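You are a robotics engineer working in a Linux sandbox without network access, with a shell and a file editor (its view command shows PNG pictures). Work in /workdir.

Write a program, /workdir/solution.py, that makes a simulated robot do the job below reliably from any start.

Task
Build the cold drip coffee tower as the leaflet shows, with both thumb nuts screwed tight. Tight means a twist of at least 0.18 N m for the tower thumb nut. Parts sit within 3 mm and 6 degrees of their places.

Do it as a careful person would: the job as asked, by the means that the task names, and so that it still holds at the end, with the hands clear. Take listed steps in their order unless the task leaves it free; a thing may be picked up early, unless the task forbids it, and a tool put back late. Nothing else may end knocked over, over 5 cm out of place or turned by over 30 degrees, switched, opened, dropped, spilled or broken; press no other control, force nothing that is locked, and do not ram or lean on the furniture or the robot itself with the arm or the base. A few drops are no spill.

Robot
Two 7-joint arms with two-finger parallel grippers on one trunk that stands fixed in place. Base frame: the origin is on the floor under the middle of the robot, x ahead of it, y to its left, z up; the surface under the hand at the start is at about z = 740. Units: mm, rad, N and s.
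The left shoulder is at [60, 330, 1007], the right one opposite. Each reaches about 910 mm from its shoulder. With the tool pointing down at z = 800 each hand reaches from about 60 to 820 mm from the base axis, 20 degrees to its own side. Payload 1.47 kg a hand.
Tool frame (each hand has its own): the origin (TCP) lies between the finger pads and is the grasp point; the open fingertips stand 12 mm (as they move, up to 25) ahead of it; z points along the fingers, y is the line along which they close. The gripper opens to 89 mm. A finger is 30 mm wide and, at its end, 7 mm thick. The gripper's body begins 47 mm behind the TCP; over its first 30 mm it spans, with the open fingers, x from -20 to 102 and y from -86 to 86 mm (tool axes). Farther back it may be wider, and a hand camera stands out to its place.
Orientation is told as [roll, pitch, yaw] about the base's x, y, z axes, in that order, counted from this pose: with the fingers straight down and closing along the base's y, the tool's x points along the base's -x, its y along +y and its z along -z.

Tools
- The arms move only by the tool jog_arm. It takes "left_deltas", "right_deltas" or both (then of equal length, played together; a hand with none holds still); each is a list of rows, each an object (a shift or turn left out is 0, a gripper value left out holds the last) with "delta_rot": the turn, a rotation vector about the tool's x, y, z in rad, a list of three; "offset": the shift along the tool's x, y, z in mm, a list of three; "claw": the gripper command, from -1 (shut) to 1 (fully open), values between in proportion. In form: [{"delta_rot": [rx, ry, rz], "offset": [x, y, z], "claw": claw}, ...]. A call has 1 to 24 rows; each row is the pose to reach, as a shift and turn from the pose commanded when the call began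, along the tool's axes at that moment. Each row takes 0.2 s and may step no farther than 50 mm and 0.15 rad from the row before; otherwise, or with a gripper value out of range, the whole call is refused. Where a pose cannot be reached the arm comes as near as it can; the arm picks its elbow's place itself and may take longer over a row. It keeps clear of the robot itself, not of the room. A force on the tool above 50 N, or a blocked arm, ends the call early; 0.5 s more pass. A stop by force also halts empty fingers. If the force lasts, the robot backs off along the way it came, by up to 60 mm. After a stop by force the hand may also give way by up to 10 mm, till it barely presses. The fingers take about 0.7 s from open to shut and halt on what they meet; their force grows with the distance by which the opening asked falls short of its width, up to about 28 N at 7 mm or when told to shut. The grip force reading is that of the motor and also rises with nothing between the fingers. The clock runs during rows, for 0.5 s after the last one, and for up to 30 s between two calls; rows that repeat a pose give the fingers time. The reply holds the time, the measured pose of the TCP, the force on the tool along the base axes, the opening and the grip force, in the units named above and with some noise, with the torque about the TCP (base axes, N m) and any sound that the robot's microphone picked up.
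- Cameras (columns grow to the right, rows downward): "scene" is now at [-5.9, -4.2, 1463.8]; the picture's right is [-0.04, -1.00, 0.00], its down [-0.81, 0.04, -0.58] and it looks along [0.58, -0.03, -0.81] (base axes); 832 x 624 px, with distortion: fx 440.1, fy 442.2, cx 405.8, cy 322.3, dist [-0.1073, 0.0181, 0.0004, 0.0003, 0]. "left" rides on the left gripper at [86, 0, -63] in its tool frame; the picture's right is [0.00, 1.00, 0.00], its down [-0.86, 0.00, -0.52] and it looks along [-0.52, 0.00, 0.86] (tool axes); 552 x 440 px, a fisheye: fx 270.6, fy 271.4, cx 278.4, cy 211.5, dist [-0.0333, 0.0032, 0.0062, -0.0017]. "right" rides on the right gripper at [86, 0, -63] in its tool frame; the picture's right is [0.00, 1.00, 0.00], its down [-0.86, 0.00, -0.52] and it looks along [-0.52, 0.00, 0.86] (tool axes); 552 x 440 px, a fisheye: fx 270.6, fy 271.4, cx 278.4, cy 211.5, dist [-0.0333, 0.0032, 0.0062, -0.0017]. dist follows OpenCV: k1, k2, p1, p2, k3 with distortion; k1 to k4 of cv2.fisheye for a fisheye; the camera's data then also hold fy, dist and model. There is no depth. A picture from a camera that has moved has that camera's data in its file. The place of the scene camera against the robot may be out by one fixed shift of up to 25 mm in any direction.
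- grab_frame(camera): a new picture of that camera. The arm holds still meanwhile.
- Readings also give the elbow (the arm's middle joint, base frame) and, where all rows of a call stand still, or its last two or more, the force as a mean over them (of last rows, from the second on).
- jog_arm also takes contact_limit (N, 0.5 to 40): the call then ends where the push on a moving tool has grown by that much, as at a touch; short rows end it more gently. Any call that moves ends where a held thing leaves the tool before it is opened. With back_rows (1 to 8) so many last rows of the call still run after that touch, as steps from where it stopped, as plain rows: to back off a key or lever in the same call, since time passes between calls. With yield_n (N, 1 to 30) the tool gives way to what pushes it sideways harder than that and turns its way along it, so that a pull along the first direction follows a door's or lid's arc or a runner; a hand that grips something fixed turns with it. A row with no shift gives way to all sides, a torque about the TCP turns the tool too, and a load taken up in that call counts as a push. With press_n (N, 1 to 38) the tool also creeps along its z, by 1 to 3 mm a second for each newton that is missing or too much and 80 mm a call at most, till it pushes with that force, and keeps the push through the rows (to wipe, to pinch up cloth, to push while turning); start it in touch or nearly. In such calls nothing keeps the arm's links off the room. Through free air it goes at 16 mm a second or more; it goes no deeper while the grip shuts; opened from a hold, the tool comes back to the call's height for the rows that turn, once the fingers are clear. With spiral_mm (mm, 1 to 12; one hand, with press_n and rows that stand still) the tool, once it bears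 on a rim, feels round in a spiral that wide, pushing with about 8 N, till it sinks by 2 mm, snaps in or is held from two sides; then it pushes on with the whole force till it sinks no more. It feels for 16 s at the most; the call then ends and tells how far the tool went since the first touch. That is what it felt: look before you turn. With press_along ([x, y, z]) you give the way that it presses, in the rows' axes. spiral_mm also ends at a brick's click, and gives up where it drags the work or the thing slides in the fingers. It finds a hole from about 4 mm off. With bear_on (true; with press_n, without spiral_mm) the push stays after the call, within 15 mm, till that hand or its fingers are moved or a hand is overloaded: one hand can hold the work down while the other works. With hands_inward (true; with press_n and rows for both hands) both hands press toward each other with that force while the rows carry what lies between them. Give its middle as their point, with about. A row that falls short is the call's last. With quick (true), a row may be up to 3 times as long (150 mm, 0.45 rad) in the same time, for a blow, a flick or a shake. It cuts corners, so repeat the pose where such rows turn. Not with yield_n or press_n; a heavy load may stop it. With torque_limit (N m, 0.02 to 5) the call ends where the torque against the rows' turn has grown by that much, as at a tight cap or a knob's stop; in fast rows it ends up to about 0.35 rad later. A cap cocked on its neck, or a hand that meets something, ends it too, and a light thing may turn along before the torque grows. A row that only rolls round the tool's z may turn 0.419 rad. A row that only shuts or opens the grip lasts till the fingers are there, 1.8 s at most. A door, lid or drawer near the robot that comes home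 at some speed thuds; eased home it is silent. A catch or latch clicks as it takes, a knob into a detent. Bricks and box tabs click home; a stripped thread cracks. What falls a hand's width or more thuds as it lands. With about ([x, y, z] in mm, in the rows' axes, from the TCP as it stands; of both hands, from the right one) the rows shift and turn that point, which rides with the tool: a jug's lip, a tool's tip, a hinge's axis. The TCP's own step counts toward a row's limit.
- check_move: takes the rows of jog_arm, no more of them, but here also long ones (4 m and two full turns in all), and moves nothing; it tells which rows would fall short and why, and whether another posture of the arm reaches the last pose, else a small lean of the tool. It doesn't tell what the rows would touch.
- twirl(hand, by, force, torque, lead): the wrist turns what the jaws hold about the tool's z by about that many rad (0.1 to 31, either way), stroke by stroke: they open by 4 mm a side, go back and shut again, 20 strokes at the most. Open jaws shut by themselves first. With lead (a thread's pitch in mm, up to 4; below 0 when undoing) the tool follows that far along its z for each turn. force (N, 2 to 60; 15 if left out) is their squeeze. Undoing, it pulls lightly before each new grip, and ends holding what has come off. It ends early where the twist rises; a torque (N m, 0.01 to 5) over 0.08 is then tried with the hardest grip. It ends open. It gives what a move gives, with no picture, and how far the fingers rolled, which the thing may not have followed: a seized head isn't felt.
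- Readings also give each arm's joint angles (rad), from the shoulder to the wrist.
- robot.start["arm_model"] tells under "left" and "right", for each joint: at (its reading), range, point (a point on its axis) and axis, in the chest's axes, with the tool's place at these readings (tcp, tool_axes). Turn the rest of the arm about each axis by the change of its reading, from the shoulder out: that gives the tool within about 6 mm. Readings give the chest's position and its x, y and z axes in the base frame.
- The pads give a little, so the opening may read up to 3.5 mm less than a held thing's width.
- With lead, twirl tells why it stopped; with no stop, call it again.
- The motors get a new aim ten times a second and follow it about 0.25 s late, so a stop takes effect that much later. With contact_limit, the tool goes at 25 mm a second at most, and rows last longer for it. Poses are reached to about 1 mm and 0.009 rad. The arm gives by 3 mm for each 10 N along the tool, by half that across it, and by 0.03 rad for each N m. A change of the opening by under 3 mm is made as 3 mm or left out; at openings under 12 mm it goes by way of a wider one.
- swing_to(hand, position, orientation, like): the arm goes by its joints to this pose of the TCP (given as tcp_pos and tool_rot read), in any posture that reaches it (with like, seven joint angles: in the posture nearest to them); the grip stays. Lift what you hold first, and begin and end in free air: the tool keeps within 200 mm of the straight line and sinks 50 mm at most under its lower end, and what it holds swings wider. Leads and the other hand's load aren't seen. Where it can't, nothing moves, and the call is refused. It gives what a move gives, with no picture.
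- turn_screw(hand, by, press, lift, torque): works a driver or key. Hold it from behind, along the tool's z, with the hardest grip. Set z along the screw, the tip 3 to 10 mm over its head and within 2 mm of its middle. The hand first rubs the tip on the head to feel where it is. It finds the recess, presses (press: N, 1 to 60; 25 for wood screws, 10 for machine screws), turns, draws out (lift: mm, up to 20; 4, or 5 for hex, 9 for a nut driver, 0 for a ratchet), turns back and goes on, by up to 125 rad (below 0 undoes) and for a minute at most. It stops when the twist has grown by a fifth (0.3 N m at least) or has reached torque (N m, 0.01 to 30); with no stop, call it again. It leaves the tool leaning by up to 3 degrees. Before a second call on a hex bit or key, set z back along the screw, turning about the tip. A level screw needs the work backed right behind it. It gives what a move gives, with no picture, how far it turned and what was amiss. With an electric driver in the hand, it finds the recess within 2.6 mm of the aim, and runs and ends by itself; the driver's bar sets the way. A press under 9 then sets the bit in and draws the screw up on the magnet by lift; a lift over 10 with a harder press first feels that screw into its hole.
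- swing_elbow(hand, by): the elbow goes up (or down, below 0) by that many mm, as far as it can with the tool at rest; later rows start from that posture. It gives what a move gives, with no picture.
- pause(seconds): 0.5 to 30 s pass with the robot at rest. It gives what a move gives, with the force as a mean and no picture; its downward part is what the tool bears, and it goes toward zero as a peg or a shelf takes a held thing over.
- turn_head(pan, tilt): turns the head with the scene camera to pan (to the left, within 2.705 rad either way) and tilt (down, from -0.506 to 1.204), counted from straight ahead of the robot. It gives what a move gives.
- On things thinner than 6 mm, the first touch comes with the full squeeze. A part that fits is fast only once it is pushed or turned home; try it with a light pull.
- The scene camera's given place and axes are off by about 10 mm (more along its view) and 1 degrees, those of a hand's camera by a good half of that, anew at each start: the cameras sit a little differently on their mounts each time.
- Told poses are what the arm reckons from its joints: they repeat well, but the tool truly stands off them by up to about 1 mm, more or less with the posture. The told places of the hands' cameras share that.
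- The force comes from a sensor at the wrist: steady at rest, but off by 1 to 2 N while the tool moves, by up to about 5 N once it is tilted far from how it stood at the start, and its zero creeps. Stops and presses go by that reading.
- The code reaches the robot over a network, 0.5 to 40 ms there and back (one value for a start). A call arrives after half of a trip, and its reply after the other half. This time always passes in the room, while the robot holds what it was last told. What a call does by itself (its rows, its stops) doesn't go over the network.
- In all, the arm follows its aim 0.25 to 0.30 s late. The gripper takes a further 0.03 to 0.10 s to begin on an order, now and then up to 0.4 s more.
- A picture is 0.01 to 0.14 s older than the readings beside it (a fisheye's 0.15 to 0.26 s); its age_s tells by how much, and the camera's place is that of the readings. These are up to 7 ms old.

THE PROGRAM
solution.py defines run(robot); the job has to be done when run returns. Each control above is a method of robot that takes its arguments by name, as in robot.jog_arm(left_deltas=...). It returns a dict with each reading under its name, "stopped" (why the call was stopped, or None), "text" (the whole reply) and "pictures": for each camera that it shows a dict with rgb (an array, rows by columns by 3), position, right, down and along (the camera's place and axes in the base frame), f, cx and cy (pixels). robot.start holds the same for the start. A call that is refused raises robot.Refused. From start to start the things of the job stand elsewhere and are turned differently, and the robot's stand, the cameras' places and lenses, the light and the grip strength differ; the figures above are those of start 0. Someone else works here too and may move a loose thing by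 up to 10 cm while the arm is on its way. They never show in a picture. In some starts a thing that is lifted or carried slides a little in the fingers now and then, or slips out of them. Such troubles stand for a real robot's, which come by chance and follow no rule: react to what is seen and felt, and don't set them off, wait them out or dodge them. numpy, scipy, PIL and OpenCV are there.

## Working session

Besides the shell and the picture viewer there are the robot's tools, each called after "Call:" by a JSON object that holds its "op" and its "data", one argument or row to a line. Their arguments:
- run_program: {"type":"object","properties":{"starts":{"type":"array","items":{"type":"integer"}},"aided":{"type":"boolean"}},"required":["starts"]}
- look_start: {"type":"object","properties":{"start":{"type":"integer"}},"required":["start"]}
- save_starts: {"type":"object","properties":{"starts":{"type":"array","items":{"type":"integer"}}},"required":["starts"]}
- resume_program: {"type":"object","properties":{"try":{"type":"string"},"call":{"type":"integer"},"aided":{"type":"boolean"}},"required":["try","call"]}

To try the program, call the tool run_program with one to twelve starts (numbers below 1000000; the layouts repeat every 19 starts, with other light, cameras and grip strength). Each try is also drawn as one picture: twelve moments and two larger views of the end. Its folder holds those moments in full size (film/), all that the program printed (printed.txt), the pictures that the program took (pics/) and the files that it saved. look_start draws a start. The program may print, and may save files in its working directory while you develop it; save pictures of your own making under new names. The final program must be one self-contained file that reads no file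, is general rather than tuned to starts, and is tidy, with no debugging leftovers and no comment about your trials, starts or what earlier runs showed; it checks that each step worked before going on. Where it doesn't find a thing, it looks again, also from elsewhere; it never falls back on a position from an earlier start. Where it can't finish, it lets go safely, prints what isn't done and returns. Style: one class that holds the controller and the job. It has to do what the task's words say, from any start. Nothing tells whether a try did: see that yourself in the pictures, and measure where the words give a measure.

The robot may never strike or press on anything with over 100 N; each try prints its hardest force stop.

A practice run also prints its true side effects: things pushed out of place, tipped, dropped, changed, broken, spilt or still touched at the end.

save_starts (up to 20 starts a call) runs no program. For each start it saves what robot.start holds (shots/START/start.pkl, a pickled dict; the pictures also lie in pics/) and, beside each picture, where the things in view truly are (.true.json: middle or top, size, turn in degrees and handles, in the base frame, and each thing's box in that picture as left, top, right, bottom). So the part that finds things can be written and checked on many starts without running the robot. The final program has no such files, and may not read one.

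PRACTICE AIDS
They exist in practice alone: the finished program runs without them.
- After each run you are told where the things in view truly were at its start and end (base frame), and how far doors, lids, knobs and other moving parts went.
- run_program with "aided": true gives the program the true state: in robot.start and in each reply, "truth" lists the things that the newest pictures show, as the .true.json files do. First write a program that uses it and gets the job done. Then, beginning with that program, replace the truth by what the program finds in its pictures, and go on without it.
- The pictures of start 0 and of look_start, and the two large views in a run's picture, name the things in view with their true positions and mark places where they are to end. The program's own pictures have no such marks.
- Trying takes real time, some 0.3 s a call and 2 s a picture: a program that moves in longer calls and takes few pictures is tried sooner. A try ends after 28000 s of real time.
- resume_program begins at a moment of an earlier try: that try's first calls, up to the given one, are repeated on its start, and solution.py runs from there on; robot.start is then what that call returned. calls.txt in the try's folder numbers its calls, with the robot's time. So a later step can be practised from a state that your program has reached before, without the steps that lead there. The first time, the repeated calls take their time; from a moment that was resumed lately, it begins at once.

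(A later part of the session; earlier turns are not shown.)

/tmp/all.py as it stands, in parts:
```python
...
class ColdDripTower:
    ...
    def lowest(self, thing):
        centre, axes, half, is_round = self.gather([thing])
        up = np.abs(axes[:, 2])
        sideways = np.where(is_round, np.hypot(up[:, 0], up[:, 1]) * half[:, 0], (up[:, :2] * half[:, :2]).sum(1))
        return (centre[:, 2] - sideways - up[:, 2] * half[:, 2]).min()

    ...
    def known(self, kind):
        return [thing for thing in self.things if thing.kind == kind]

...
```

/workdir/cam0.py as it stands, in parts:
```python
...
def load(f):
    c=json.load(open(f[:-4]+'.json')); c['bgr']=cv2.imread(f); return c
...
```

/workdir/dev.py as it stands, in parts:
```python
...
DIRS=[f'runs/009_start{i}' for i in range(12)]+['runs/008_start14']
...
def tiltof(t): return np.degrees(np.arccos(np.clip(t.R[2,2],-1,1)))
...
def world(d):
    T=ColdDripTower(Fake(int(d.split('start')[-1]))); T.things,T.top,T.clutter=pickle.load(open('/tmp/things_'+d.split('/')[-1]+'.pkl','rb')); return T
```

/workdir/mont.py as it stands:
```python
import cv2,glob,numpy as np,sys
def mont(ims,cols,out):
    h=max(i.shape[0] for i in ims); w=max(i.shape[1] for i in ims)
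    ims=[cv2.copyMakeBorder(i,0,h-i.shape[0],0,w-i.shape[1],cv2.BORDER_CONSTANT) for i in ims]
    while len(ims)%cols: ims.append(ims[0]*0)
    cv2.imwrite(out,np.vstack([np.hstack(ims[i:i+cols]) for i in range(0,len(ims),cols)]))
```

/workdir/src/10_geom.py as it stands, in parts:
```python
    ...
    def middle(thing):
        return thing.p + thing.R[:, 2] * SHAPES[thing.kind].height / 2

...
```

```bash
cd /workdir; cat src/35_find.py
```

```text
    # ------------------------------------------------------------------ finding things

    def colour_volume(self, views):
        """For each voxel over the table, the share of the views that show each colour there."""
        x, y = np.meshgrid(*[np.arange(a, b, VOXEL, dtype=np.float32) for a, b in zip(*AREA)], indexing="ij")
        layers = []
        for z in self.table + VOXEL * (np.arange(LAYERS) + 0.5):
            grid = np.dstack([x, y, np.full_like(x, z)])
            total = sum(self.sample(self.colours(view), self.project(view, grid)) for view in views)
            layers.append(total[..., :-1] / np.maximum(total[..., -1:], min(2.5, len(views))))
        return np.ascontiguousarray(np.moveaxis(np.stack(layers, 2), 3, 0))

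    def rest_pose(self, kind, tilt, yaw):
        """A thing of that kind lying at that tilt on the plane z = 0, with its middle over the origin."""
        thing = self.thing(kind, np.zeros(3), self.turn(UP * yaw) @ self.turn([0, np.radians(tilt), 0]))
        thing.p -= np.r_[self.middle(thing)[:2], self.lowest(thing)]
        return thing

    def lowest(self, thing):
        centre, axes, half, is_round = self.gather([thing])
        up = np.abs(axes[:, 2])
        sideways = np.where(is_round, np.hypot(up[:, 0], up[:, 1]) * half[:, 0], (up[:, :2] * half[:, :2]).sum(1))
        return (centre[:, 2] - sideways - up[:, 2] * half[:, 2]).min()

    def stencil(self, kind, tilt, yaw):
        """Voxels, counted from the spot that it rests on, inside a thing and in a shell around it."""
        if (kind, tilt, yaw) not in self.stencils:
            voxels = np.mgrid[-14:15, -14:15, 0:LAYERS].reshape(3, -1).T
            gap = self.distance((voxels + [0, 0, 0.5]) * VOXEL, [self.rest_pose(kind, tilt, yaw)])
            order = np.random.default_rng(0).permutation
            self.stencils[kind, tilt, yaw] = order(voxels[gap < -0.5])[:160], order(voxels[(gap > 3) & (gap < 9)])[:240]
        return self.stencils[kind, tilt, yaw]

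    def floor(self, spots, but=None):
        """Height of what a part would stand on at these spots: the table, or a flat thing that lies on it."""
        height = np.full(len(spots), self.table)
        for thing in self.things:
            *_, length, width, half_height, is_round = thing.solids[0]
            if not is_round and thing is not but and (thing.kind == "base" or not thing.seated):
                local = (spots[:, :2] - thing.p[:2]) @ thing.R[:2, :2]
                height[(np.abs(local) < [length, width]).all(1)] = self.table + 2 * half_height
        return height

    def edge_scores(self, thing, shifts, views):
        """How well the edges of the views follow a thing's outline when it is moved by each of the shifts."""
        total, count = np.zeros(len(shifts)), 30
        for view in views:
            points, pixels, normals = self.seen_edges(view, [thing], [], 7.0)
            if len(points):
                total += self.alignment(view, self.project(view, np.float32(points + shifts[:, None])), normals).sum(1)
                count += len(points)
        return total / count

    def round_guesses(self, kind, tilts, views, volume, lift=0.0):
        """Poses at which a round part matches a patch of its colour and the edges around it."""
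        shape, guesses = SHAPES[kind], []
        volume = np.pad(volume[COLOUR_INDEX[shape.colour]], ((14, 14), (14, 14), (0, 6)))
        stride, flat = np.array(volume.strides) // volume.itemsize, volume.ravel()
        patches, count = ndimage.label(ndimage.uniform_filter(volume, 3).max(2)[14:-14, 14:-14] > 0.3)
        for cells in (np.argwhere(patches == i + 1) for i in range(count)):
            spots = AREA[0] + cells * VOXEL
            cells, spots = cells[self.over_table(spots, 0)], spots[self.over_table(spots, 0)]
            spots = np.c_[spots, np.maximum(self.floor(spots), self.table + lift)]
            first = (cells + 14) @ stride[:2] + np.round((spots[:, 2] - self.table) / VOXEL).astype(int)
            for tilt in tilts if len(cells) > 4 else ():
                yaws = np.arange(0, np.pi if kind in REVERSIBLE else 2 * np.pi, np.pi / 18) if tilt % 180 else [0.0]
                scores = np.zeros((len(yaws), len(cells)))
                for yaw, score in zip(yaws, scores):
                    inside, shell = (flat[first[:, None] + voxels @ stride].mean(1) for voxels in self.stencil(kind, tilt, yaw))
                    likely = (inside > 0.3) & (inside > shell + 0.05)
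                    if likely.any():
                        thing = self.rest_pose(kind, tilt, yaw)
                        thing.p += spots[likely].mean(0)
                        shifts = spots[likely] - spots[likely].mean(0)
                        score[likely] = (inside - shell)[likely] / 2 + self.edge_scores(thing, shifts, self.best_views(thing, views, 7))
                for _ in range(shape.count):
                    i, j = np.unravel_index(scores.argmax(), scores.shape)
                    if scores[i, j] > 0.3:
                        guesses.append(self.rest_pose(kind, tilt, yaws[i]))
                        guesses[-1].p += spots[j]
                        guesses[-1].score = scores[i, j]
                        scores[:, np.linalg.norm(spots - spots[j], axis=1) < 20] = 0
        return sorted(guesses, key=lambda thing: -thing.score)[:2 * shape.count + len(tilts)]

    def flat_guesses(self, kind, views):
        """Poses at which the top face of an oblong thing matches edges and colour at its height."""
        shape = SHAPES[kind]
        length, width, half_height = shape.solids[0, 3:6]
        x, y = np.meshgrid(*[np.arange(a, b, 2, dtype=np.float32) for a, b in zip(*AREA)])
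        grid = np.dstack([x, y, np.full_like(x, self.table + 2 * half_height)])
        total = np.zeros(x.shape + (4,), np.float32)
        for view in views:
            pixels = self.project(view, grid)
            colour, free = self.sample(self.colours(view)[..., [COLOUR_INDEX[shape.colour], -1]], pixels).transpose(2, 0, 1)
            edges = self.edge_field(cv2.GaussianBlur(self.sample(view.smooth, pixels), (0, 0), 0.8), 4.0)
            total += np.dstack([edges * free[..., None], colour, free])
        field = total[..., :3] / np.maximum(total[..., 3:], min(2.5, len(views)))
        u, v = np.meshgrid(*[np.arange(-124, 125, 2.0)] * 2)
        yaws, scores = np.arange(0, np.pi, np.pi / 60), []
        for yaw in yaws:
            along, across = np.abs(u * np.cos(yaw) + v * np.sin(yaw)) - length, np.abs(v * np.cos(yaw) - u * np.sin(yaw)) - width
            ends, sides = (np.abs(along) < 1.5) & (across < -2), (np.abs(across) < 1.5) & (along < -2)
            rim, face = ends / ends.sum() * 0.3 - sides / sides.sum() * 0.7, np.maximum(along, across) < 0
            kernels = rim * np.cos(2 * yaw), rim * np.sin(2 * yaw), 0.5 * face / face.sum()
            scores.append(sum(cv2.filter2D(field[..., i], -1, kernels[i], borderType=cv2.BORDER_CONSTANT) for i in range(3)))
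        best, scores, guesses = np.argmax(scores, 0), np.max(scores, 0), []
        for _ in range(shape.count + 3):
            i = np.unravel_index(scores.argmax(), scores.shape)
            guesses.append(self.thing(kind, [x[i], y[i], self.table], self.turn(UP * yaws[best[i]])))
            scores[np.hypot(x - x[i], y - y[i]) < 25] = -1
        return guesses

    def measure(self, thing, views, shift, reaches):
        """Fits a loose thing to the views, free to move as it can on its support. Gives its edges' support."""
        others = [other for other in self.things if other is not thing]
        views = self.best_views(thing, views, 7)
        tipped = np.hypot(*thing.R[:2, 2]) > 0.1
        frame = self.turn(UP * np.arctan2(thing.R[1, 2], thing.R[0, 2]))
        turn = 0.03 * shift if tipped or not thing.solids[0, 6] else 1e-4
        self.fit([thing], views, [1e-4, 0.015 * shift if tipped else 1e-4, turn, shift, shift, 0.15 * shift], reaches, others, frame)
        return self.support([thing], views, others)[0]

    def overlaps(self, thing):
        """Whether a thing and a known one would reach well into each other."""
        def inside(a, b):
            points = self.skin(a.solids, 8.0) @ a.R.T + a.p
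            return (self.distance(np.vstack([points, (points + self.middle(a)) / 2]), [b], 10.0) < -2.5).mean() > 0.08
        near = [other for other in self.things if other is not thing and np.linalg.norm(other.p - thing.p) < 200]
        return any(inside(thing, other) or inside(other, thing) for other in near)

    def find(self, views):
        """Adds to the known things those that are missing and that the views show."""
        def adopt(guesses, least):
            for thing in guesses:
                thing.score = self.measure(thing, views, 4.0, (4, 3, 2)) + 0.03 * (thing.R[2, 2] > 0.99)
            for thing in sorted(guesses, key=lambda thing: -thing.score):
                if self.missing(thing.kind) and not self.overlaps(thing) and self.measure(thing, views, 2.0, (2, 1.5)) > least:
                    self.things.append(thing)

        volume = self.colour_volume(views)
        if self.top is None:
            patches = ndimage.label(ndimage.binary_opening(volume[COLOUR_INDEX["table"], :, :, 0] > 0.5, iterations=3))[0]
            cells = np.argwhere(patches == np.bincount(patches[patches > 0]).argmax())
            self.top = ConvexHull(AREA[0] + cells * VOXEL).equations
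        rounds = [kind for kind in SHAPES if SHAPES[kind].solids[0, 6]]
        adopt([thing for kind in SHAPES if kind not in rounds and self.missing(kind)
               for thing in self.flat_guesses(kind, views)], 0.38)
        adopt([thing for kind in rounds if self.missing(kind) for thing in self.round_guesses(kind, [0], views, volume)], 0.45)
        adopt([thing for kind in rounds if self.missing(kind)
               for thing in self.round_guesses(kind, (0,) + SHAPES[kind].rests, views, volume)], 0.3)
        adopt([thing for kind in rounds if self.missing(kind) for lift in (11, 22)
               for thing in self.round_guesses(kind, [0], views, volume, lift)], 0.38)

    def map_clutter(self, views):
        """Maps what else stands on the table: the space around its foot that no clear sight line passes through."""
        voxels = np.float32(CLUTTER_LOW + self.table * UP + CLUTTER_STEP * np.moveaxis(np.mgrid[:60, :168, :28], 0, -1))
        sights = np.zeros(voxels.shape[:3])
        for view in views:
            clear = (self.colours(view)[..., COLOUR_INDEX["table"]] > 0.4).astype(np.uint8)
            for thing in self.things:
                for solid in thing.solids + [0, 0, 0, 4, 4, 4, 0]:
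                    pixels = self.project(view, self.skin(solid[None], 20.0) @ thing.R.T + thing.p)
                    cv2.fillConvexPoly(clear, cv2.convexHull(np.int32(pixels)), 1)
            clear = cv2.morphologyEx(clear, cv2.MORPH_OPEN, np.ones((7, 7))) * self.colours(view)[..., -1]
            sights += self.sample(clear, self.project(view, voxels.reshape(len(voxels), -1, 3))).reshape(sights.shape)
        solid = sights < 0.8
        feet = solid[..., :2].all(2) & self.over_table(voxels[:, :, 0].reshape(-1, 3), 25).reshape(solid.shape[:2])
        solid &= (ndimage.distance_transform_edt(~ndimage.binary_opening(feet, np.ones((3, 3)))) * CLUTTER_STEP < 90)[..., None]
        solid &= ~self.before_leaflet(voxels)
        solid = np.pad(ndimage.binary_opening(solid, np.ones((2, 2, 2))), ((0, 0), (0, 0), (0, 8)))
        if solid.any():
            self.clutter = (ndimage.distance_transform_edt(~solid) - 0.5) * CLUTTER_STEP

    def before_leaflet(self, points):
        """Which points lie in front of the leaflet: the plane that holds most of the features above the table."""
        marks = self.features[(np.abs(self.features - [750, 0, self.table + 170]) < [300, 700, 150]).all(1)]
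        on_plane = np.zeros(len(marks), bool)
        for a, b, c in marks[np.random.default_rng(0).integers(len(marks), size=(300, 3))] if len(marks) else ():
            trial = np.cross(b - a, c - a)
            if abs(trial[0]) > 0.6 * np.linalg.norm(trial):
                trial /= -np.sign(trial[0]) * np.linalg.norm(trial)
                if (np.abs((marks - a) @ trial) < 4).sum() > on_plane.sum():
                    on_plane, origin, normal = np.abs((marks - a) @ trial) < 4, a, trial
        if on_plane.sum() < 60:
            return np.zeros(points.shape[:-1], bool)
        return ((points - origin) @ normal > 4) & (np.abs(points[..., 1] - np.median(marks[on_plane, 1])) < 340)

    def over_table(self, spots, margin):
        """Which spots lie that far inside the edges of the table."""
        return (spots[:, :2] @ self.top[:, :2].T + self.top[:, 2]).max(1) < -margin

    def known(self, kind):
        return [thing for thing in self.things if thing.kind == kind]

    def missing(self, kind):
        return SHAPES[kind].count - len(self.known(kind))
```

```bash
cd /workdir; cat src/40_arm.py; cat dev.py
```

```text
    # ------------------------------------------------------------------ poses and joints

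    @staticmethod
    def axes(poses):
        """Tool axes of poses. The camera looks toward yaw, and a positive tilt leans the fingers that way too."""
        return Rotation.from_euler("ZXY", np.asarray(poses)[..., [3, 5, 4]] * [1, 1, -1]).as_matrix() @ TOOL_DOWN

    def bearing(self, hand, points):
        offset = points[..., :2] - self.arms[hand].points[0, :2]
        return np.arctan2(offset[..., 1], offset[..., 0])

    def pose_of(self, hand, p, R):
        """Poses from places and axes, with the yaw counted so that turning between two of them avoids the wrist's stop."""
        yaw, roll, pitch = Rotation.from_matrix(R @ TOOL_DOWN).as_euler("ZXY").T
        yaw = self.bearing(hand, p) + (yaw - self.bearing(hand, p)) % (2 * np.pi)
        return np.concatenate([p, np.stack([yaw, -pitch, roll], -1)], -1)

    def pose(self, hand):
        """The measured pose of a hand."""
        R = Rotation.from_euler("xyz", self.reading[hand + "_tool_rot"]).as_matrix() @ TOOL_DOWN
        return self.pose_of(hand, np.array(self.reading[hand + "_tcp_pos"], float), R)

    def sided(self, hand, pose):
        """A pose given for the left hand and above the table, for this hand."""
        x, y, z, yaw, tilt, roll = pose
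        return np.array([x, y * SIDE[hand], self.table + z, np.pi + (yaw - np.pi) * SIDE[hand], tilt, roll])

    @staticmethod
    def raised(poses, by):
        return poses + np.multiply.outer(by, [0, 0, 1, 0, 0, 0])

    @staticmethod
    def between(path, step, angle):
        """Poses along straight lines through the poses of a path, without its first."""
        poses = []
        for a, b in zip(path, path[1:]):
            count = max(1, int(np.ceil(max(np.linalg.norm((b - a)[:3]) / step, np.linalg.norm((b - a)[3:]) / angle))))
            poses += [a + (b - a) * (i + 1) / count for i in range(count)]
        return np.array(poses)

    @staticmethod
    def arm_model(model, chest):
        axes = np.array(model["axis"], float)
        return Record(at=np.array(model["at"]), limits=np.array(model["range"]).T, points=np.add(model["point"], chest),
                      axes=axes / np.linalg.norm(axes, axis=1, keepdims=True), tcp=np.add(model["tcp"], chest),
                      R=Rotation.from_matrix(np.transpose(model["tool_axes"])).as_matrix())

    def forward(self, hand, joints):
        """For rows of joint angles the tool's place and axes, and the places and axes of the joints."""
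        arm, points, axes = self.arms[hand], [], []
        R, shift = np.tile(np.eye(3), (len(joints), 1, 1)), np.zeros((len(joints), 3))
        for point, axis, angles in zip(arm.points, arm.axes, (joints - arm.at).T):
            points.append(R @ point + shift)
            axes.append(R @ axis)
            R = R @ self.turn(np.outer(angles, axis))
            shift = points[-1] - R @ point
        return R @ arm.tcp + shift, R @ arm.R, np.stack(points, 1), np.stack(axes, 1)

    def inverse(self, hand, poses):
        """Joint angles for poses, with the elbow up, and whether they reach these poses."""
        arm, wanted = self.arms[hand], self.axes(poses)
        joints = np.tile([0, 0.3, 0, 1.7, 0, 1.1, 0], (len(poses), 1))
        joints[:, 0] = self.bearing(hand, poses) * arm.axes[0, 2]
        for i in range(32):
            p, R, points, axes = self.forward(hand, joints)
            error = np.c_[(poses[:, :3] - p) / 300, Rotation.from_matrix(wanted @ R.transpose(0, 2, 1)).as_rotvec()]
            jacobian = np.concatenate([np.cross(axes, p[:, None] - points) / 300, axes], 2)
            drift = -joints * [0, 0, 0.5, 0, 0.1, 0, 0] * (i < 24)
            rest = error - (drift[:, None] @ jacobian)[:, 0]
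            step = drift + (jacobian @ np.linalg.solve(jacobian.transpose(0, 2, 1) @ jacobian + 1e-3 * np.eye(6), rest[..., None]))[..., 0]
            joints += step * 0.4 / np.maximum(np.abs(step).max(1, keepdims=True), 0.4)
            joints[:, 6] = (joints[:, 6] + np.pi) % (2 * np.pi) - np.pi
            joints[:, :6] = np.clip(joints[:, :6], arm.limits[0, :6] + 0.08, arm.limits[1, :6] - 0.08)
        return joints, np.linalg.norm(error, axis=1) < 0.003

    def strain(self, hand, poses, bodies):
        """How awkward poses are for an arm; infinite where it can't take them or its links come near the bodies."""
        joints, reached = self.inverse(hand, poses)
        points = self.forward(hand, joints)[2]
        elbow, wrist, flange = points[:, 3], points[:, 5], poses[:, :3] - 200 * self.axes(poses)[:, :, 2]
        links = np.stack([elbow + (wrist - elbow) * share for share in (0.4, 0.6, 0.8, 1)] + [(wrist + flange) / 2], 1)
        stretch = np.linalg.norm(wrist - self.arms[hand].points[1], axis=1)
        fine = reached & (np.abs(joints[:, 6]) < 2.9) & (self.gap(links, bodies, 80.0).min(1) > 62) & (stretch < LONGEST_STRETCH)
        strain = (np.maximum(np.abs(joints[:, 6]) - 1.5, 0) ** 2 / 2 + np.maximum(0.4 - np.abs(joints[:, 5]), 0) * 2
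                  + np.abs(joints[:, 4]) * 0.3 + np.abs(joints[:, 2]) + np.maximum(stretch - LONGEST_STRETCH + 20, 0) / 25)
        return np.where(fine, strain, np.inf)

    # ------------------------------------------------------------------ room to move

    def gap(self, points, bodies, beyond):
        """Distance of points from the bodies, the table, the clutter and the walls that may stand beside the table."""
        gap = np.minimum(self.distance(points, bodies, beyond), points[..., 2] - self.table)
        if self.top is not None:
            for edge in self.top[np.abs(self.top[:, 1]) > 0.95]:
                gap = np.minimum(gap, 95 - points[..., :2] @ edge[:2] - edge[2])
        if self.clutter is not None:
            index = (points - CLUTTER_LOW - self.table * UP).reshape(-1, 3).T / CLUTTER_STEP
            gap = np.minimum(gap, ndimage.map_coordinates(self.clutter, index, order=1, mode="nearest").reshape(gap.shape) - 3)
        return gap

    def room(self, poses, opening, bodies, load=None):
        """For each pose the room that the hand and its load have to spare, and the same without the fingertips."""
        opening = round(opening)
        if opening not in self.skins:
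            solids = self.gripper(opening)
            self.skins[opening] = np.vstack([self.skin(solids[:9], 9.0), self.skin(solids[9:], 6.0)])
        points = self.skins[opening]
        tips = points[:, 2] > self.fingertip(opening) - 11
        if load is not None:
            carried = self.skin(load.thing.solids, 9.0) @ load.R.T + load.p
            points, tips = np.vstack([points, carried]), np.r_[tips, np.ones(len(carried), bool)]
        spare = self.gap(points @ self.axes(poses).transpose(0, 2, 1) + poses[:, None, :3], bodies, 30.0) - np.where(tips, 1.2, 4.0)
        return spare.min(1), spare[:, ~tips].min(1)

    def obstacles(self, hand, but=None):
        """The known things and the other hand, as it stands when parked."""
        park = self.sided(self.other(hand), PARK)
        parked = Record(solids=np.array([box(-70, 120, -95, 95, -420, 20)]), p=park[:3], R=self.axes(park))
        return [thing for thing in self.things if thing is not but] + [parked]

    @staticmethod
    def other(hand):
        return "right" if hand == "left" else "left"

    def route(self, hand, start, end, opening, bodies, load=None):
        """The lowest free way between two poses as the list of its corners, without the start; or None."""
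        def lifted(pose, height, pull):
            bearing = self.bearing(hand, pose)
            return np.r_[pose[:2] - pull * np.array([np.cos(bearing), np.sin(bearing)]), max(height, pose[2]), pose[3:]]

        heights = [0] + [h for h in self.table + np.arange(130, 411, 35) if h > min(start[2], end[2])]
        for pulls, height in itertools.product(((0, 0), (0, 70), (70, 0), (70, 70), (150, 150)), heights):
            path = [start, lifted(start, height, pulls[0]), lifted(end, height, pulls[1]), end]
            across = np.vstack([path[1], self.between(path[1:3], 20, 0.14)])
            if (self.room(across, opening, bodies, load)[0].min() > 12
                    and self.room(self.between(path[:2], 15, 1), opening, bodies, load)[0].min() > -1
                    and self.room(self.between(path[2:], 15, 1), opening, bodies, load)[0].min() > -1
                    and np.isfinite(self.strain(hand, self.between(path, 40, 0.3)[1:], bodies)).all()):
                return [b for a, b in zip(path, path[1:]) if np.abs(a - b).max() > 1e-6] or [end]
        return None

    # ------------------------------------------------------------------ moving

    def rows(self, origin, poses):
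        R = self.axes(origin)
        turns = Rotation.from_matrix(R.T @ self.axes(poses)).as_rotvec()
        return [{"offset": offset.tolist(), "delta_rot": turn.tolist()} for offset, turn in zip((poses[:, :3] - origin[:3]) @ R, turns)]

    def can_follow(self, hand, path):
        """Asks the robot whether the arm would get through the corners of a path from where it is."""
        start = self.pose(hand)
        try:
            reply = self.robot.check_move(**{hand + "_deltas": self.rows(start, self.between([start] + path, 1000, 1.0))})
        except self.robot.Refused:
            return False
        return "would fall short" not in reply["text"]

    def note(self, reply):
        """Takes a reply's readings over, and moves what is held along with the tool."""
        self.reading = reply
        if self.load is not None:
            pose = self.pose(self.load.hand)
            self.load.thing.p, self.load.thing.R = pose[:3] + self.axes(pose) @ self.load.p, self.axes(pose) @ self.load.R

    def width(self, hand):
        return self.reading[hand + "_grip_width"]

    def go(self, hand, path, step=40.0, opening=None, touch=None):
        """Moves a hand through the corners of a path. With touch it stops at that force, and tells whether it did."""
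        origin, poses = self.pose(hand), []
        path = [np.array(pose, float) for pose in path]
        if abs(path[0][3] - origin[3]) > 2 * np.pi - 0.05:
            origin[3] += np.sign(path[0][3] - origin[3]) * 2 * np.pi
        for leg in zip([origin] + path, path):
            poses += list(self.between(leg, step, 0.13)) + [leg[1]] * (1 if touch else 2)
        for chunk in np.array_split(poses, -(-len(poses) // 24)):
            rows = self.rows(origin, chunk)
            if opening is not None:
                rows[0]["claw"] = min(2 * opening / FULLY_OPEN - 1, 1.0)
            self.note(self.robot.jog_arm(**{hand + "_deltas": rows}, **({"contact_limit": touch} if touch else {})))
            if self.load is not None and not self.holds():
                raise Trouble(f"the {self.load.thing.kind} slipped out of the fingers")
            if self.reading["stopped"]:
                if touch:
                    return True
                raise Trouble(f"a move was stopped: {self.reading['stopped']}")
            origin, reached = chunk[-1], self.pose(hand)
            if np.linalg.norm((reached - origin)[:3]) > 8 or Rotation.from_matrix(self.axes(reached).T @ self.axes(origin)).magnitude() > 0.06:
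                raise Trouble(f"the {hand} arm fell short of a pose")
        return False

    def set_fingers(self, hand, opening):
        row = {"claw": min(2 * opening / FULLY_OPEN - 1, 1.0)}
        self.note(self.robot.jog_arm(**{hand + "_deltas": [row, row]}))

    def holds(self):
        """Whether the fingers still stand at the width of their load."""
        return -4.0 < self.width(self.load.hand) - 2 * SHAPES[self.load.thing.kind].band[0] < 2.5

    def travel(self, hand, end, opening=None):
        """Takes a hand and its load to a pose by a free way."""
        bodies = self.obstacles(hand, self.load and self.load.thing)
        path = self.route(hand, self.pose(hand), end, max(self.width(hand), opening or 0), bodies, self.load)
        if path is None:
            raise Trouble(f"there is no free way for the {hand} hand")
        self.go(hand, path, 30.0 if self.load else 45.0, opening)

    def swing(self, hand, pose):
        """Takes an arm to a pose in free air by its joints, into the posture that the planning assumes."""
        angles = Rotation.from_matrix(self.axes(pose) @ TOOL_DOWN).as_euler("xyz")
        joints = self.inverse(hand, pose[None])[0][0]
        self.note(self.robot.swing_to(hand=hand, position=pose[:3].tolist(), orientation=angles.tolist(), like=joints.tolist()))

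    def park(self, hand):
        park = self.sided(hand, PARK)
        if np.abs(self.pose(hand) - park).max() > 3:
            self.travel(hand, park)
            self.swing(hand, park)

    def look(self, hand):
        return self.view(hand, self.robot.grab_frame(camera=hand)["pictures"][hand], self.width(hand))

import glob,json,pickle,time,sys,os
src=''.join(open(f).read() for f in sorted(glob.glob('/workdir/src/*.py')))
exec(compile(src,'/tmp/all.py','exec')); open('/tmp/all.py','w').write(src)
from mont import mont
np.set_printoptions(precision=2,suppress=True,linewidth=200)
class Fake:
    def __init__(s,st): s.start=pickle.load(open(f'/workdir/shots/{st%19}/start.pkl','rb'))
def pic(f):
    c=json.load(open(f[:-4]+'.json')); c['rgb']=cv2.imread(f)[...,::-1].copy(); return f.split('_')[-1][:-4],c
DIRS=[f'runs/009_start{i}' for i in range(12)]+['runs/008_start14']
def load_survey(d,calib=True,skip=4,n=16):
    T=ColdDripTower(Fake(int(d.split('start')[-1])))
    V=[T.view(*pic(f),88.9) for f in sorted(glob.glob(d+'/pics/*.png'))[skip:skip+n]]
    if calib:
        for h in SIDE: T.calibrate(h,[v for v in V if v.hand==h])
    return T,V
def draw(T,v,things,sc=3,crop=None,occ=()):
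    im=cv2.resize(v.rgb[...,::-1],None,fx=sc,fy=sc,interpolation=cv2.INTER_CUBIC); U=[]
    for t in things:
        P,_=T.outline(t,v.eye,3.0 if sc>1.9 else 4.0); P=P[~T.hidden(v.eye,P,[v.fingers]+[o for o in list(things)+list(occ) if o is not t],-0.2)]
        for u in (T.project(v,P)+0.5)*sc-0.5: cv2.circle(im,tuple(np.round(u*16).astype(int).tolist()),12,(0,255,0),-1,cv2.LINE_AA,4); U.append(u)
    if crop:
        c=np.mean(U,0) if U else np.array(im.shape[1::-1])/2
        im=cv2.getRectSubPix(im,(crop,crop),(float(round(c[0])),float(round(c[1]))))
    return cv2.rotate(im,cv2.ROTATE_180)
AB={'amber filter cup':'cup','beaker funnel':'funnel','blue water flask':'flask','brass drip nozzle':'nozzle','coffee beaker':'beaker','drip tower base':'base','mesh basket':'basket','spreader lid':'spreader','tower plate':'plate','tower post':'post','tower thumb nut':'nut','wooden flask lid':'lid','drilled wooden block':'block'}
def truth(d):
    out=[]
    for t in json.load(open(d+'/truth.json'))['truth']:
        if t['name'] in AB and not any(o['kind']==AB[t['name']] and np.linalg.norm(np.subtract(o['centre'],t['centre']))<4 for o in out): out.append(dict(t,kind=AB[t['name']]))
    return out
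def cached(d):
    f='/tmp/mount_'+d.split('/')[-1]+'.pkl'; T,V=load_survey(d,not os.path.exists(f))
    if not os.path.exists(f): pickle.dump((T.mount,T.features),open(f,'wb'))
    T.mount,T.features=pickle.load(open(f,'rb'))
    for v in V: T.aim(v,T.mount[v.hand])
    return T,V
def from_truth(T,t):
    R=T.turn(UP*np.radians(t['yaw'])); return T.thing(t['kind'],np.array(t['centre'][:2]+[t['foot_top_z'][0]]),R)
def tiltof(t): return np.degrees(np.arccos(np.clip(t.R[2,2],-1,1)))
def desc(T,t): m=T.middle(t); return f"{t.kind}({m[0]:.0f},{m[1]:.0f},z{T.lowest(t):.0f},t{tiltof(t):.0f} s{getattr(t,'score',0):.2f})"
def compare(T,d):
    tr=truth(d); used=set(); msg=[]
    for t in tr:
        c=[(np.linalg.norm((T.middle(x)-t['centre'])[:2])+0.5*abs(T.lowest(x)-t['foot_top_z'][0]),i) for i,x in enumerate(T.things) if x.kind==t['kind']]
        e,i=min(c) if c else (999,-1)
        if e<(9 if t['tilt'] else 5) and (abs(tiltof(T.things[i])-t['tilt'])<8 or abs(180-tiltof(T.things[i])-t['tilt'])<8 and t['kind'] in REVERSIBLE): used.add(i)
        else: msg.append(f"MISS {t['kind']}{t['centre']}t{t['tilt']}")
    return msg,[x for i,x in enumerate(T.things) if i not in used]

def world(d):
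    T=ColdDripTower(Fake(int(d.split('start')[-1]))); T.things,T.top,T.clutter=pickle.load(open('/tmp/things_'+d.split('/')[-1]+'.pkl','rb')); return T
```

```bash
cd /workdir; cat lib0.py e2.py e5.py; cat t8.py; ls runs; ls /tmp/*.pkl | wc -l
```

```text
import numpy as np, cv2, pickle
from scipy.spatial.transform import Rotation as Rot
R0=np.diag([-1.,1,-1])
def rpy2R(r): return Rot.from_euler('xyz',r).as_matrix()@R0
def R2rpy(R): return Rot.from_matrix(R@R0).as_euler('xyz')
class X:
    def __init__(s,robot):
        s.r=robot; s.last=robot.start
        s.P={h:np.array(s.last[h+'_tcp_pos'],float) for h in('left','right')}
        s.R={h:rpy2R(s.last[h+'_tool_rot']) for h in('left','right')}
    def sync(s,h):
        s.P[h]=np.array(s.last[h+'_tcp_pos'],float); s.R[h]=rpy2R(s.last[h+'_tool_rot'])
    def move(s,h,p=None,rpy=None,claw=None,step=45,hold=0,**kw):
        p=s.P[h] if p is None else np.array(p,float); R=s.R[h] if rpy is None else rpy2R(rpy)
        while True:
            d=s.R[h].T@(p-s.P[h]); rv=Rot.from_matrix(s.R[h].T@R).as_rotvec()
            n=max(1,int(np.ceil(max(np.linalg.norm(d)/step,np.linalg.norm(rv)/0.14))))
            m=min(n,24-hold)
            rows=[dict(offset=list(map(float,d*(i+1)/n)),delta_rot=list(map(float,rv*(i+1)/n))) for i in range(m)]
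            rows+= [dict(rows[-1]) for _ in range(hold)]
            if claw is not None: rows[0]['claw']=claw
            s.last=s.r.jog_arm(**{h+'_deltas':rows},**kw)
            s.P[h]=s.P[h]+s.R[h]@d*m/n; s.R[h]=s.R[h]@Rot.from_rotvec(rv*m/n).as_matrix()
            if s.last['stopped']:
                s.sync(h); break
            if m==n: break
        return s.last
    def show(s,h):
        print(h,{k[len(h)+1:]:v for k,v in s.last.items() if k.startswith(h)}, s.last['t'])
    def arms(s):
        s.A={h:Arm(s.r.start['arm_model'][h],np.array(s.r.start['chest position'])) for h in('left','right')}
    def solve(s,h,p,R):
        a=s.A[h]; az=np.arctan2(p[1]-a.pt[0][1],p[0]-a.pt[0][0])*a.ax[0][2]
        q,e=a.ik(np.array([p],float),R[None],[az,0.3,0,1.7,0,1.1,0])
        return q[0],e[0]
    def swing(s,h,p,rpy):
        q,e=s.solve(h,p,rpy2R(rpy))
        s.last=s.r.swing_to(hand=h,position=list(map(float,p)),orientation=list(map(float,rpy)),like=list(map(float,q)))
        if s.last['stopped']: print('swing',h,np.round(p),q.round(2),round(e,1),'->',s.last[h+'_joint angles'],s.last[h+'_tcp_pos'],s.last['stopped'],s.last['t'])
        s.P[h]=np.array(p,float); s.R[h]=rpy2R(rpy)
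def campose(target,az,el,dist):
    rpy=[0,-(np.pi/2-el-0.545),az]; R=rpy2R(rpy)
    return np.array(target)-R@np.array([-0.518,0,0.855])*dist-R@np.array([86,0,-63.]),rpy
def tip(w): return np.sqrt(55**2-(w/2-8.1)**2)-29.2
import json,time
def run(robot):
    x=X(robot); x.arms(); T={}
    def keep(r):
        for t in r.get('truth',[]): T[(t['name'],tuple(t['centre']))]=t
    keep(robot.start); log=[]
    for h,s in(('left',1),('right',-1)): x.move(h,[x.P[h][0],x.P[h][1],1100])
    for h,s in(('left',1),('right',-1)): x.swing(h,[300,400*s,1100],[0,0,np.pi])
    keep(robot.grab_frame(camera='scene'))
    for h,s in(('left',1),('right',-1)):
        for px,py,yaw,tilt in ((360,470,0,-.25),(590,470,0,-.45),(480,300,1.5,.0),(620,150,0,-.45),(470,200,-1.5,-.1),(450,300,-2.7,-.1),(450,250,-1.2,-.5),(360,120,0,-.25)):
            x.move(h,[px,py*s,1060],[0,-tilt,np.pi+yaw*s],hold=2)
            r=robot.grab_frame(camera=h); keep(r)
            log.append((h,x.P[h].round(1).tolist(),r.get(h+'_tcp_pos'),x.last[h+'_tcp_pos'],x.last[h+'_joint angles'],x.last['stopped']))
        x.move(h,[300,400*s,1100],[0,0,np.pi])
    json.dump(dict(truth=list(T.values()),log=log),open('truth.json','w'))
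H=1050
def run(robot):
    global H
    x=X(robot); x.A={h:Arm(pickle.load(open('/workdir/shots/0/start.pkl','rb'))['arm_model'][h],np.array([0,0,1006.9])) for h in('left','right')}; pi=np.pi
    def cl(w): return w/44.5-1
    def sh(h,tag): print(tag,x.last[h+'_tcp_pos'],'F',x.last[h+'_contact_force'],'w',x.last[h+'_grip_width'],(x.last['stopped'] or '')[:20],x.last['t'])
    def tr(n):
        for t in x.last.get('truth',[]):
            if n in t['name'] and abs(t['centre'][0]-509)<30 and abs(t['centre'][1]+47)<80: print('   ',t['name'],t['centre'],t['tilt'],t['foot_top_z'])
    def job(h,name,src,gz,D,dst,foot,yaw0,yaw1,tilt=0,drop=40,z0=740,rel=True):
        tz=gz+tip(D)*np.cos(tilt) if not tilt else gz
        x.swing(h,[src[0],src[1],1000],[0,-tilt,yaw0]); x.move(h,[src[0],src[1],z0+tz+60],claw=cl(min(D+16,89)))
        x.move(h,[src[0],src[1],z0+tz],step=20); x.move(h,claw=-1,hold=3); sh(h,name+' grip')
        x.move(h,[src[0],src[1],H])
        if abs(yaw1-yaw0)>1: x.swing(h,[dst[0],dst[1],H],[0,-tilt,yaw1])
        else: x.move(h,[dst[0],dst[1],H],[0,-tilt,yaw1])
        z=foot+tz
        x.move(h,[dst[0],dst[1],z+drop],step=30,hold=2); robot.grab_frame(camera=h)
        for k in range(3):
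            d=x.P[h][2]-z+3
            x.move(h,[x.P[h][0],x.P[h][1],z-3],step=max(2,d/23),contact_limit=5); sh(h,' down to %.1f'%z)
            if x.last[h+'_tcp_pos'][2]<z+1.5: break
            x.move(h,[x.P[h][0],x.P[h][1],max(z-3,x.P[h][2]-12)],step=1,contact_limit=5); sh(h,' again')
            if x.last[h+'_tcp_pos'][2]<z+1.5: break
            if not x.last['stopped']: continue
            x.last=robot.jog_arm(**{h+'_deltas':[dict(offset=[0,0,0])]*3},press_n=6,spiral_mm=3,press_along=list(map(float,x.R[h].T@[0,0,-1.])))
            x.sync(h); sh(h,' spiral'); print('   ',[l for l in x.last['text'].split('\n') if ':' not in l[:24] or 'spiral' in l or 'sank' in l][1:3])
            if x.last[h+'_tcp_pos'][2]<z+1.5: break
        if rel:
            x.move(h,claw=cl(min(D+12,89)),hold=3); x.move(h,[x.P[h][0],x.P[h][1],H]); x.last=robot.grab_frame(camera='scene'); tr(name[:4])
    C=np.array([506.6,-46]); y=np.radians(-102.8); u=np.array([np.cos(y),np.sin(y)]); A=C+66*u; B=C-66*u
    h='left'
    x.move(h,claw=-1,hold=4); x.sync(h); out=[]
    for i in range(24):
        x.last=robot.jog_arm(left_deltas=[dict(delta_rot=[0,0,0.1])]*3); out.append((x.last['left_tool_rot'][2],x.last['left_wrist_torque'][2],x.last['left_grip_width']))
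    print(out)
    x.last=robot.jog_arm(left_deltas=[dict(claw=cl(38))]*3); x.sync(h); x.move(h,rpy=[0,0,0])
    x.last=robot.twirl(hand=h,by=31,force=15,torque=0.3,lead=1.25); print(x.last['stopped'],x.last['fingers rolled'],x.last['strokes'],x.last['t'])
    x.last=robot.twirl(hand=h,by=31,force=15,torque=0.25,lead=1.25); print(x.last['stopped'],x.last['fingers rolled'],x.last['strokes'],x.last['t'])
from dev import *
for d in [DIRS[int(a)] for a in sys.argv[1:]] or DIRS:
    T,V=cached(d); t0=time.time()
    T.find(V); T.map_clutter(V)
    msg,extra=compare(T,d); w=min(T.things,key=lambda t:t.score)
    print(d[9:],f'{time.time()-t0:.0f}s',msg,[desc(T,x) for x in extra if x.kind not in('rack','block','nut')],[k for k in SHAPES if T.missing(k)],'worst',desc(T,w),flush=True)
    pickle.dump((T.things,T.top,T.clutter),open('/tmp/things_'+d.split('/')[-1]+'.pkl','wb'))
002_start0
003_start0
004_start0
005_start0
006_start0
007_start3
008_start14
009_start0
009_start1
009_start10
009_start11
009_start2
009_start3
009_start4
009_start5
009_start6
009_start7
009_start8
009_start9
010_start0
011_start0
012_start0
013_start0
014_start0
015_start0
016_start0
017_start0
28
```

View /workdir/start0/pics/000_scene.png

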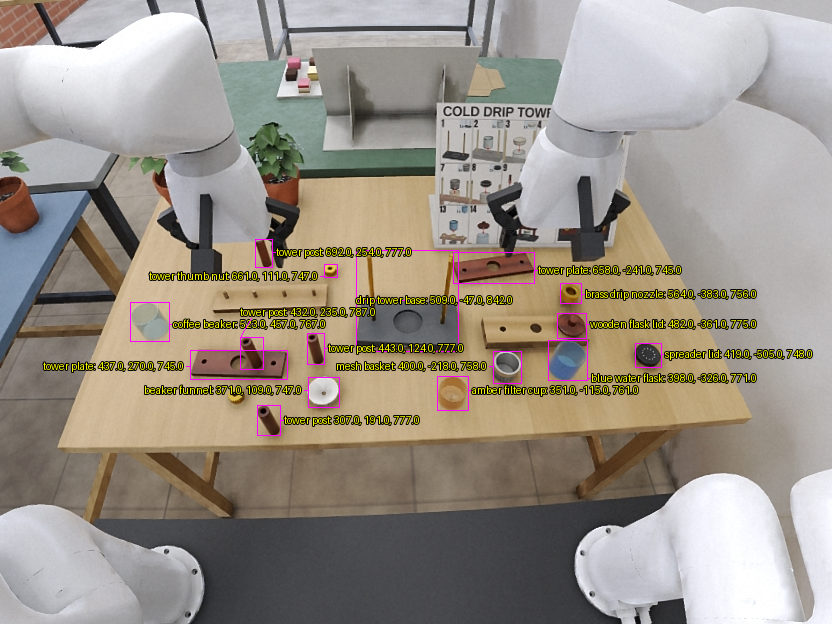

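```bash
cd /workdir; cat dump.py; export OMP_NUM_THREADS=1; python - <<'E'
from dev import *
for d in DIRS:
    T=world(d)
    b=T.known('base')[0]
    print(d[9:],'base',b.p.round(0),'yaw',round(np.degrees(np.arctan2(b.R[1,0],b.R[0,0]))), ' '.join(f"{t.kind[:4]}({T.middle(t)[0]:.0f},{T.middle(t)[1]:.0f}"+(f",z{T.lowest(t):.0f}" if T.lowest(t)>744 else '')+(f",t{tiltof(t):.0f}" if tiltof(t)>5 else '')+")" for t in T.things if t.kind!='base'))
E
```

```text
import json,sys
ab={'amber filter cup':'cup','beaker funnel':'fun','blue water flask':'flask','brass drip nozzle':'noz','coffee beaker':'beak','drip tower base':'BASE','mesh basket':'bask','spreader lid':'spr','tower plate':'plate','tower post':'post','tower thumb nut':'nut','wooden flask lid':'lid'}
for s in map(int,sys.argv[1:]):
    th={}
    for c in ['scene','left','right']:
        for t in json.load(open(f'shots/{s}/pics/000_{c}.true.json'))['things']:
            k=(t['name'],tuple(t['centre']))
            if k not in th: th[k]=t
    o=[]
    for k,t in sorted(th.items()):
        n=ab.get(t['name'],t['name'])
        x=f"{n}({t['centre'][0]:.0f},{t['centre'][1]:.0f}"
        if n in('BASE','plate') or t['tilt']: x+=f",yaw{t['yaw']:.0f}"
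        if t['tilt']: x+=f",TILT{t['tilt']}"
        if t['foot_top_z'][0]!=740: x+=f",z{t['foot_top_z'][0]:.0f}"
        o.append(x+')')
    print(s,' '.join(o))
start0 base [508. -46. 741.] yaw 85 plat(438,271) plat(657,-241) rack(592,230) bloc(481,-292) post(694,253) spre(417,-505) nut(662,111) bask(399,-217) nut(371,264) post(308,191) nozz(563,-383) funn(372,109) post(444,124) post(433,235,z749) lid(480,-360,z762) beak(525,457) flas(397,-326) cup(350,-114)
start1 base [ 611. -151.  741.] yaw 90 bloc(568,-415) plat(564,125) plat(673,-507) rack(691,130) spre(496,-635) post(441,7) bask(424,-407) nut(488,-20) nut(463,262) nozz(488,-293) post(393,216) funn(834,97) post(510,-6) post(557,59,z750) lid(575,-482,z761) cup(457,-496) flas(484,-203) beak(741,-90)
start2 base [ 592. -201.  741.] yaw 15 plat(653,-444) plat(556,92) rack(640,130) bloc(509,-401) post(716,34) post(711,160) spre(372,-390) nut(407,320) post(473,148) nut(450,-34) funn(463,82) nozz(546,-579) lid(531,-466,z762) bask(383,-633) flas(692,-445) post(545,78,z750) cup(434,-155) beak(533,249)
start3 base [749.  28. 740.] yaw 0 plat(529,192) plat(591,-126) rack(640,229) bloc(517,-334) post(549,395) spre(504,-511) post(368,167) nut(464,100) funn(395,370) bask(385,-388) post(525,85) nut(366,88) post(583,142) nozz(463,5) lid(528,-400,z762) flas(615,-246) cup(405,-80) beak(428,259)
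start4 base [511.   6. 743.] yaw 90 plat(521,249) rack(660,304) plat(596,-279) bloc(480,-262) spre(350,-364) nut(439,337) post(435,202) nut(328,241) funn(462,403) nozz(413,-443) post(595,72) bask(392,-82) post(432,27) flas(364,-257) cup(618,17) lid(496,-328,z762) post(589,285,t89) beak(355,41)
start5 base [685.  17. 741.] yaw 52 plat(520,459) bloc(554,-262) plat(676,-342) rack(721,315) spre(465,-344) bask(459,-179) nut(483,235) post(754,190) post(395,318) nut(427,124) nozz(507,-21) funn(537,68) post(532,479,z750) lid(555,-331,z762) cup(484,-470) flas(673,-272,z751) post(649,201,t90) beak(558,214)
start6 base [ 580. -117.  740.] yaw 0 plat(634,43) bloc(614,-461) plat(706,-461) rack(740,130) post(501,201) nut(570,338) spre(525,-335) nut(558,204) bask(659,-314) funn(541,101) post(487,72) post(690,256) nozz(471,-552) lid(612,-528,z762) post(499,-3) flas(717,-428,z751) cup(608,-225) beak(772,-67)
start7 base [458.  26. 741.] yaw 81 plat(416,253) plat(676,94) bloc(423,-293) rack(540,279) nut(641,301) funn(327,264) nut(321,190) post(569,407) spre(285,-401) post(325,453) bask(307,-156) nozz(327,-8) post(499,269) post(489,327) lid(417,-360,z762) cup(297,67) flas(291,-272) beak(305,354)
start8 base [642. 102. 739.] yaw 89 plat(501,213) rack(640,329) plat(617,-156) bloc(477,-210) post(384,297) funn(396,145) spre(456,-421) post(581,277) post(393,75) nozz(601,-361) post(343,209) bask(361,-236) nut(734,301) nut(743,448) lid(456,-275,z762) cup(499,75) flas(558,-210,t73) beak(429,434)
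start9 base [ 438. -158.  740.] yaw 34 plat(467,162) rack(590,179) plat(590,-324) bloc(489,-371) nut(658,250) nut(387,211) funn(450,322) nozz(616,-7) post(610,48) post(456,23) post(639,178) spre(350,-537) bask(598,-491) cup(641,-118) lid(489,-439,z762) post(443,142,z750,t89) beak(571,356) flas(344,-326)
start10 base [633. -48. 740.] yaw 168 plat(461,176) rack(639,280) plat(681,-230) bloc(504,-263) post(536,445) nut(436,299) nut(419,34) post(719,235) funn(426,-76) bask(604,-399) spre(485,-446) nozz(437,-460) post(485,173,z750) post(437,115,z750) lid(522,-328,z762) flas(680,-201,z750) cup(393,-305) beak(384,363)
start11 base [482. 121. 740.] yaw 13 plat(375,287) plat(581,-293) rack(554,342) bloc(476,-169) post(342,406) nut(655,321) post(529,267,z751) post(337,102) nut(269,377) funn(472,464) spre(333,-280) bask(336,-413) lid(461,-235,z761) flas(366,-16) post(624,373,t90) nozz(347,-216,t41) cup(472,-16) beak(317,181)
start14 base [452.  74. 739.] yaw 85 plat(577,-203) plat(433,461) bloc(420,-155) rack(540,330) post(318,431) post(342,507) post(405,429,z750) post(453,270) spre(383,-394) nut(462,245) bask(315,-266) nut(339,99) funn(279,375) cup(297,-41) lid(409,-222,z761) flas(497,-205,t91) beak(325,240) nozz(500,-84,t89)
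```

```bash
cd /workdir; python - <<'E'
import json,glob
for s in (12,13,15,16,17,18):
    T={}
    for f in glob.glob(f'shots/{s}/pics/*.true.json'):
        j=json.load(open(f))
        j=j['things'] if isinstance(j,dict) and 'things' in j else j
        for t in j: T[(t['name'],tuple(t['centre']))]=t
    print(s,' '.join(f"{t['name'].split()[-1]}({t['centre'][0]:.0f},{t['centre'][1]:.0f}"+(f",z{t['foot_top_z'][0]:.0f}" if t['foot_top_z'][0]>743 else '')+(f",t{t['tilt']}" if t['tilt'] else '')+(f",y{t['yaw']}" if t['name'].split()[-1] in('base','plate') else '')+")" for t in T.values()))
E
```

```text
12 base(622,54,y-86.0) beaker(470,55) funnel(399,148) cup(505,-60) basket(434,-384) lid(374,-261) nozzle(376,0) flask(719,-311) lid(538,-286,z762) post(540,439) post(490,297) post(719,218) post(474,157) plate(544,257,y-97.0) plate(678,-159,y-86.0) nut(742,393)
13 base(531,26,y-97.0) beaker(405,420) funnel(682,36) cup(392,-294) basket(604,-135) lid(399,-55) nozzle(509,-481) flask(500,-211,t35) lid(478,-404,z762) post(687,125) post(699,161) post(626,243,z752) post(707,-132) plate(420,232,y-123.0) plate(646,-431,y-78.0) nut(549,250)
15 base(712,57,y-178.0) beaker(496,212) funnel(456,487) cup(548,43) basket(413,30) lid(473,-395) nozzle(481,-21) flask(609,-413) lid(520,-255,z762) post(556,458) post(794,152) post(510,393) post(611,272,z746,t90) plate(600,235,y-98.0) plate(666,-116,y104.0) nut(572,362)
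16 base(641,50,y-9.0) beaker(728,176) funnel(497,421) cup(425,163) basket(550,-437) lid(446,-226) nozzle(622,-189) flask(384,-348) lid(542,-352,z762) post(616,416) post(467,334) post(405,453) post(636,469) plate(519,241,y-92.0) plate(656,-356,y113.0) nut(575,277)
17 base(446,2,y70.0) beaker(343,254) funnel(355,432) cup(324,-16) basket(660,-74) lid(488,-406) nozzle(332,-361) flask(620,-271,z750) lid(434,-308,z762) post(447,414) post(540,155) post(686,310) post(556,467) plate(594,66,y-80.0) plate(632,-340,y107.0) nut(386,539)
18 base(636,-18,y-87.0) beaker(608,233) funnel(527,-27) cup(504,-118) basket(462,-283) lid(572,-518) nozzle(809,-120,z750) flask(731,-262,z750) lid(591,-379,z762) post(469,249) post(485,203) post(546,16) post(692,386) plate(791,-87,y-93.0) plate(713,-344,y-115.0) nut(594,119)
```

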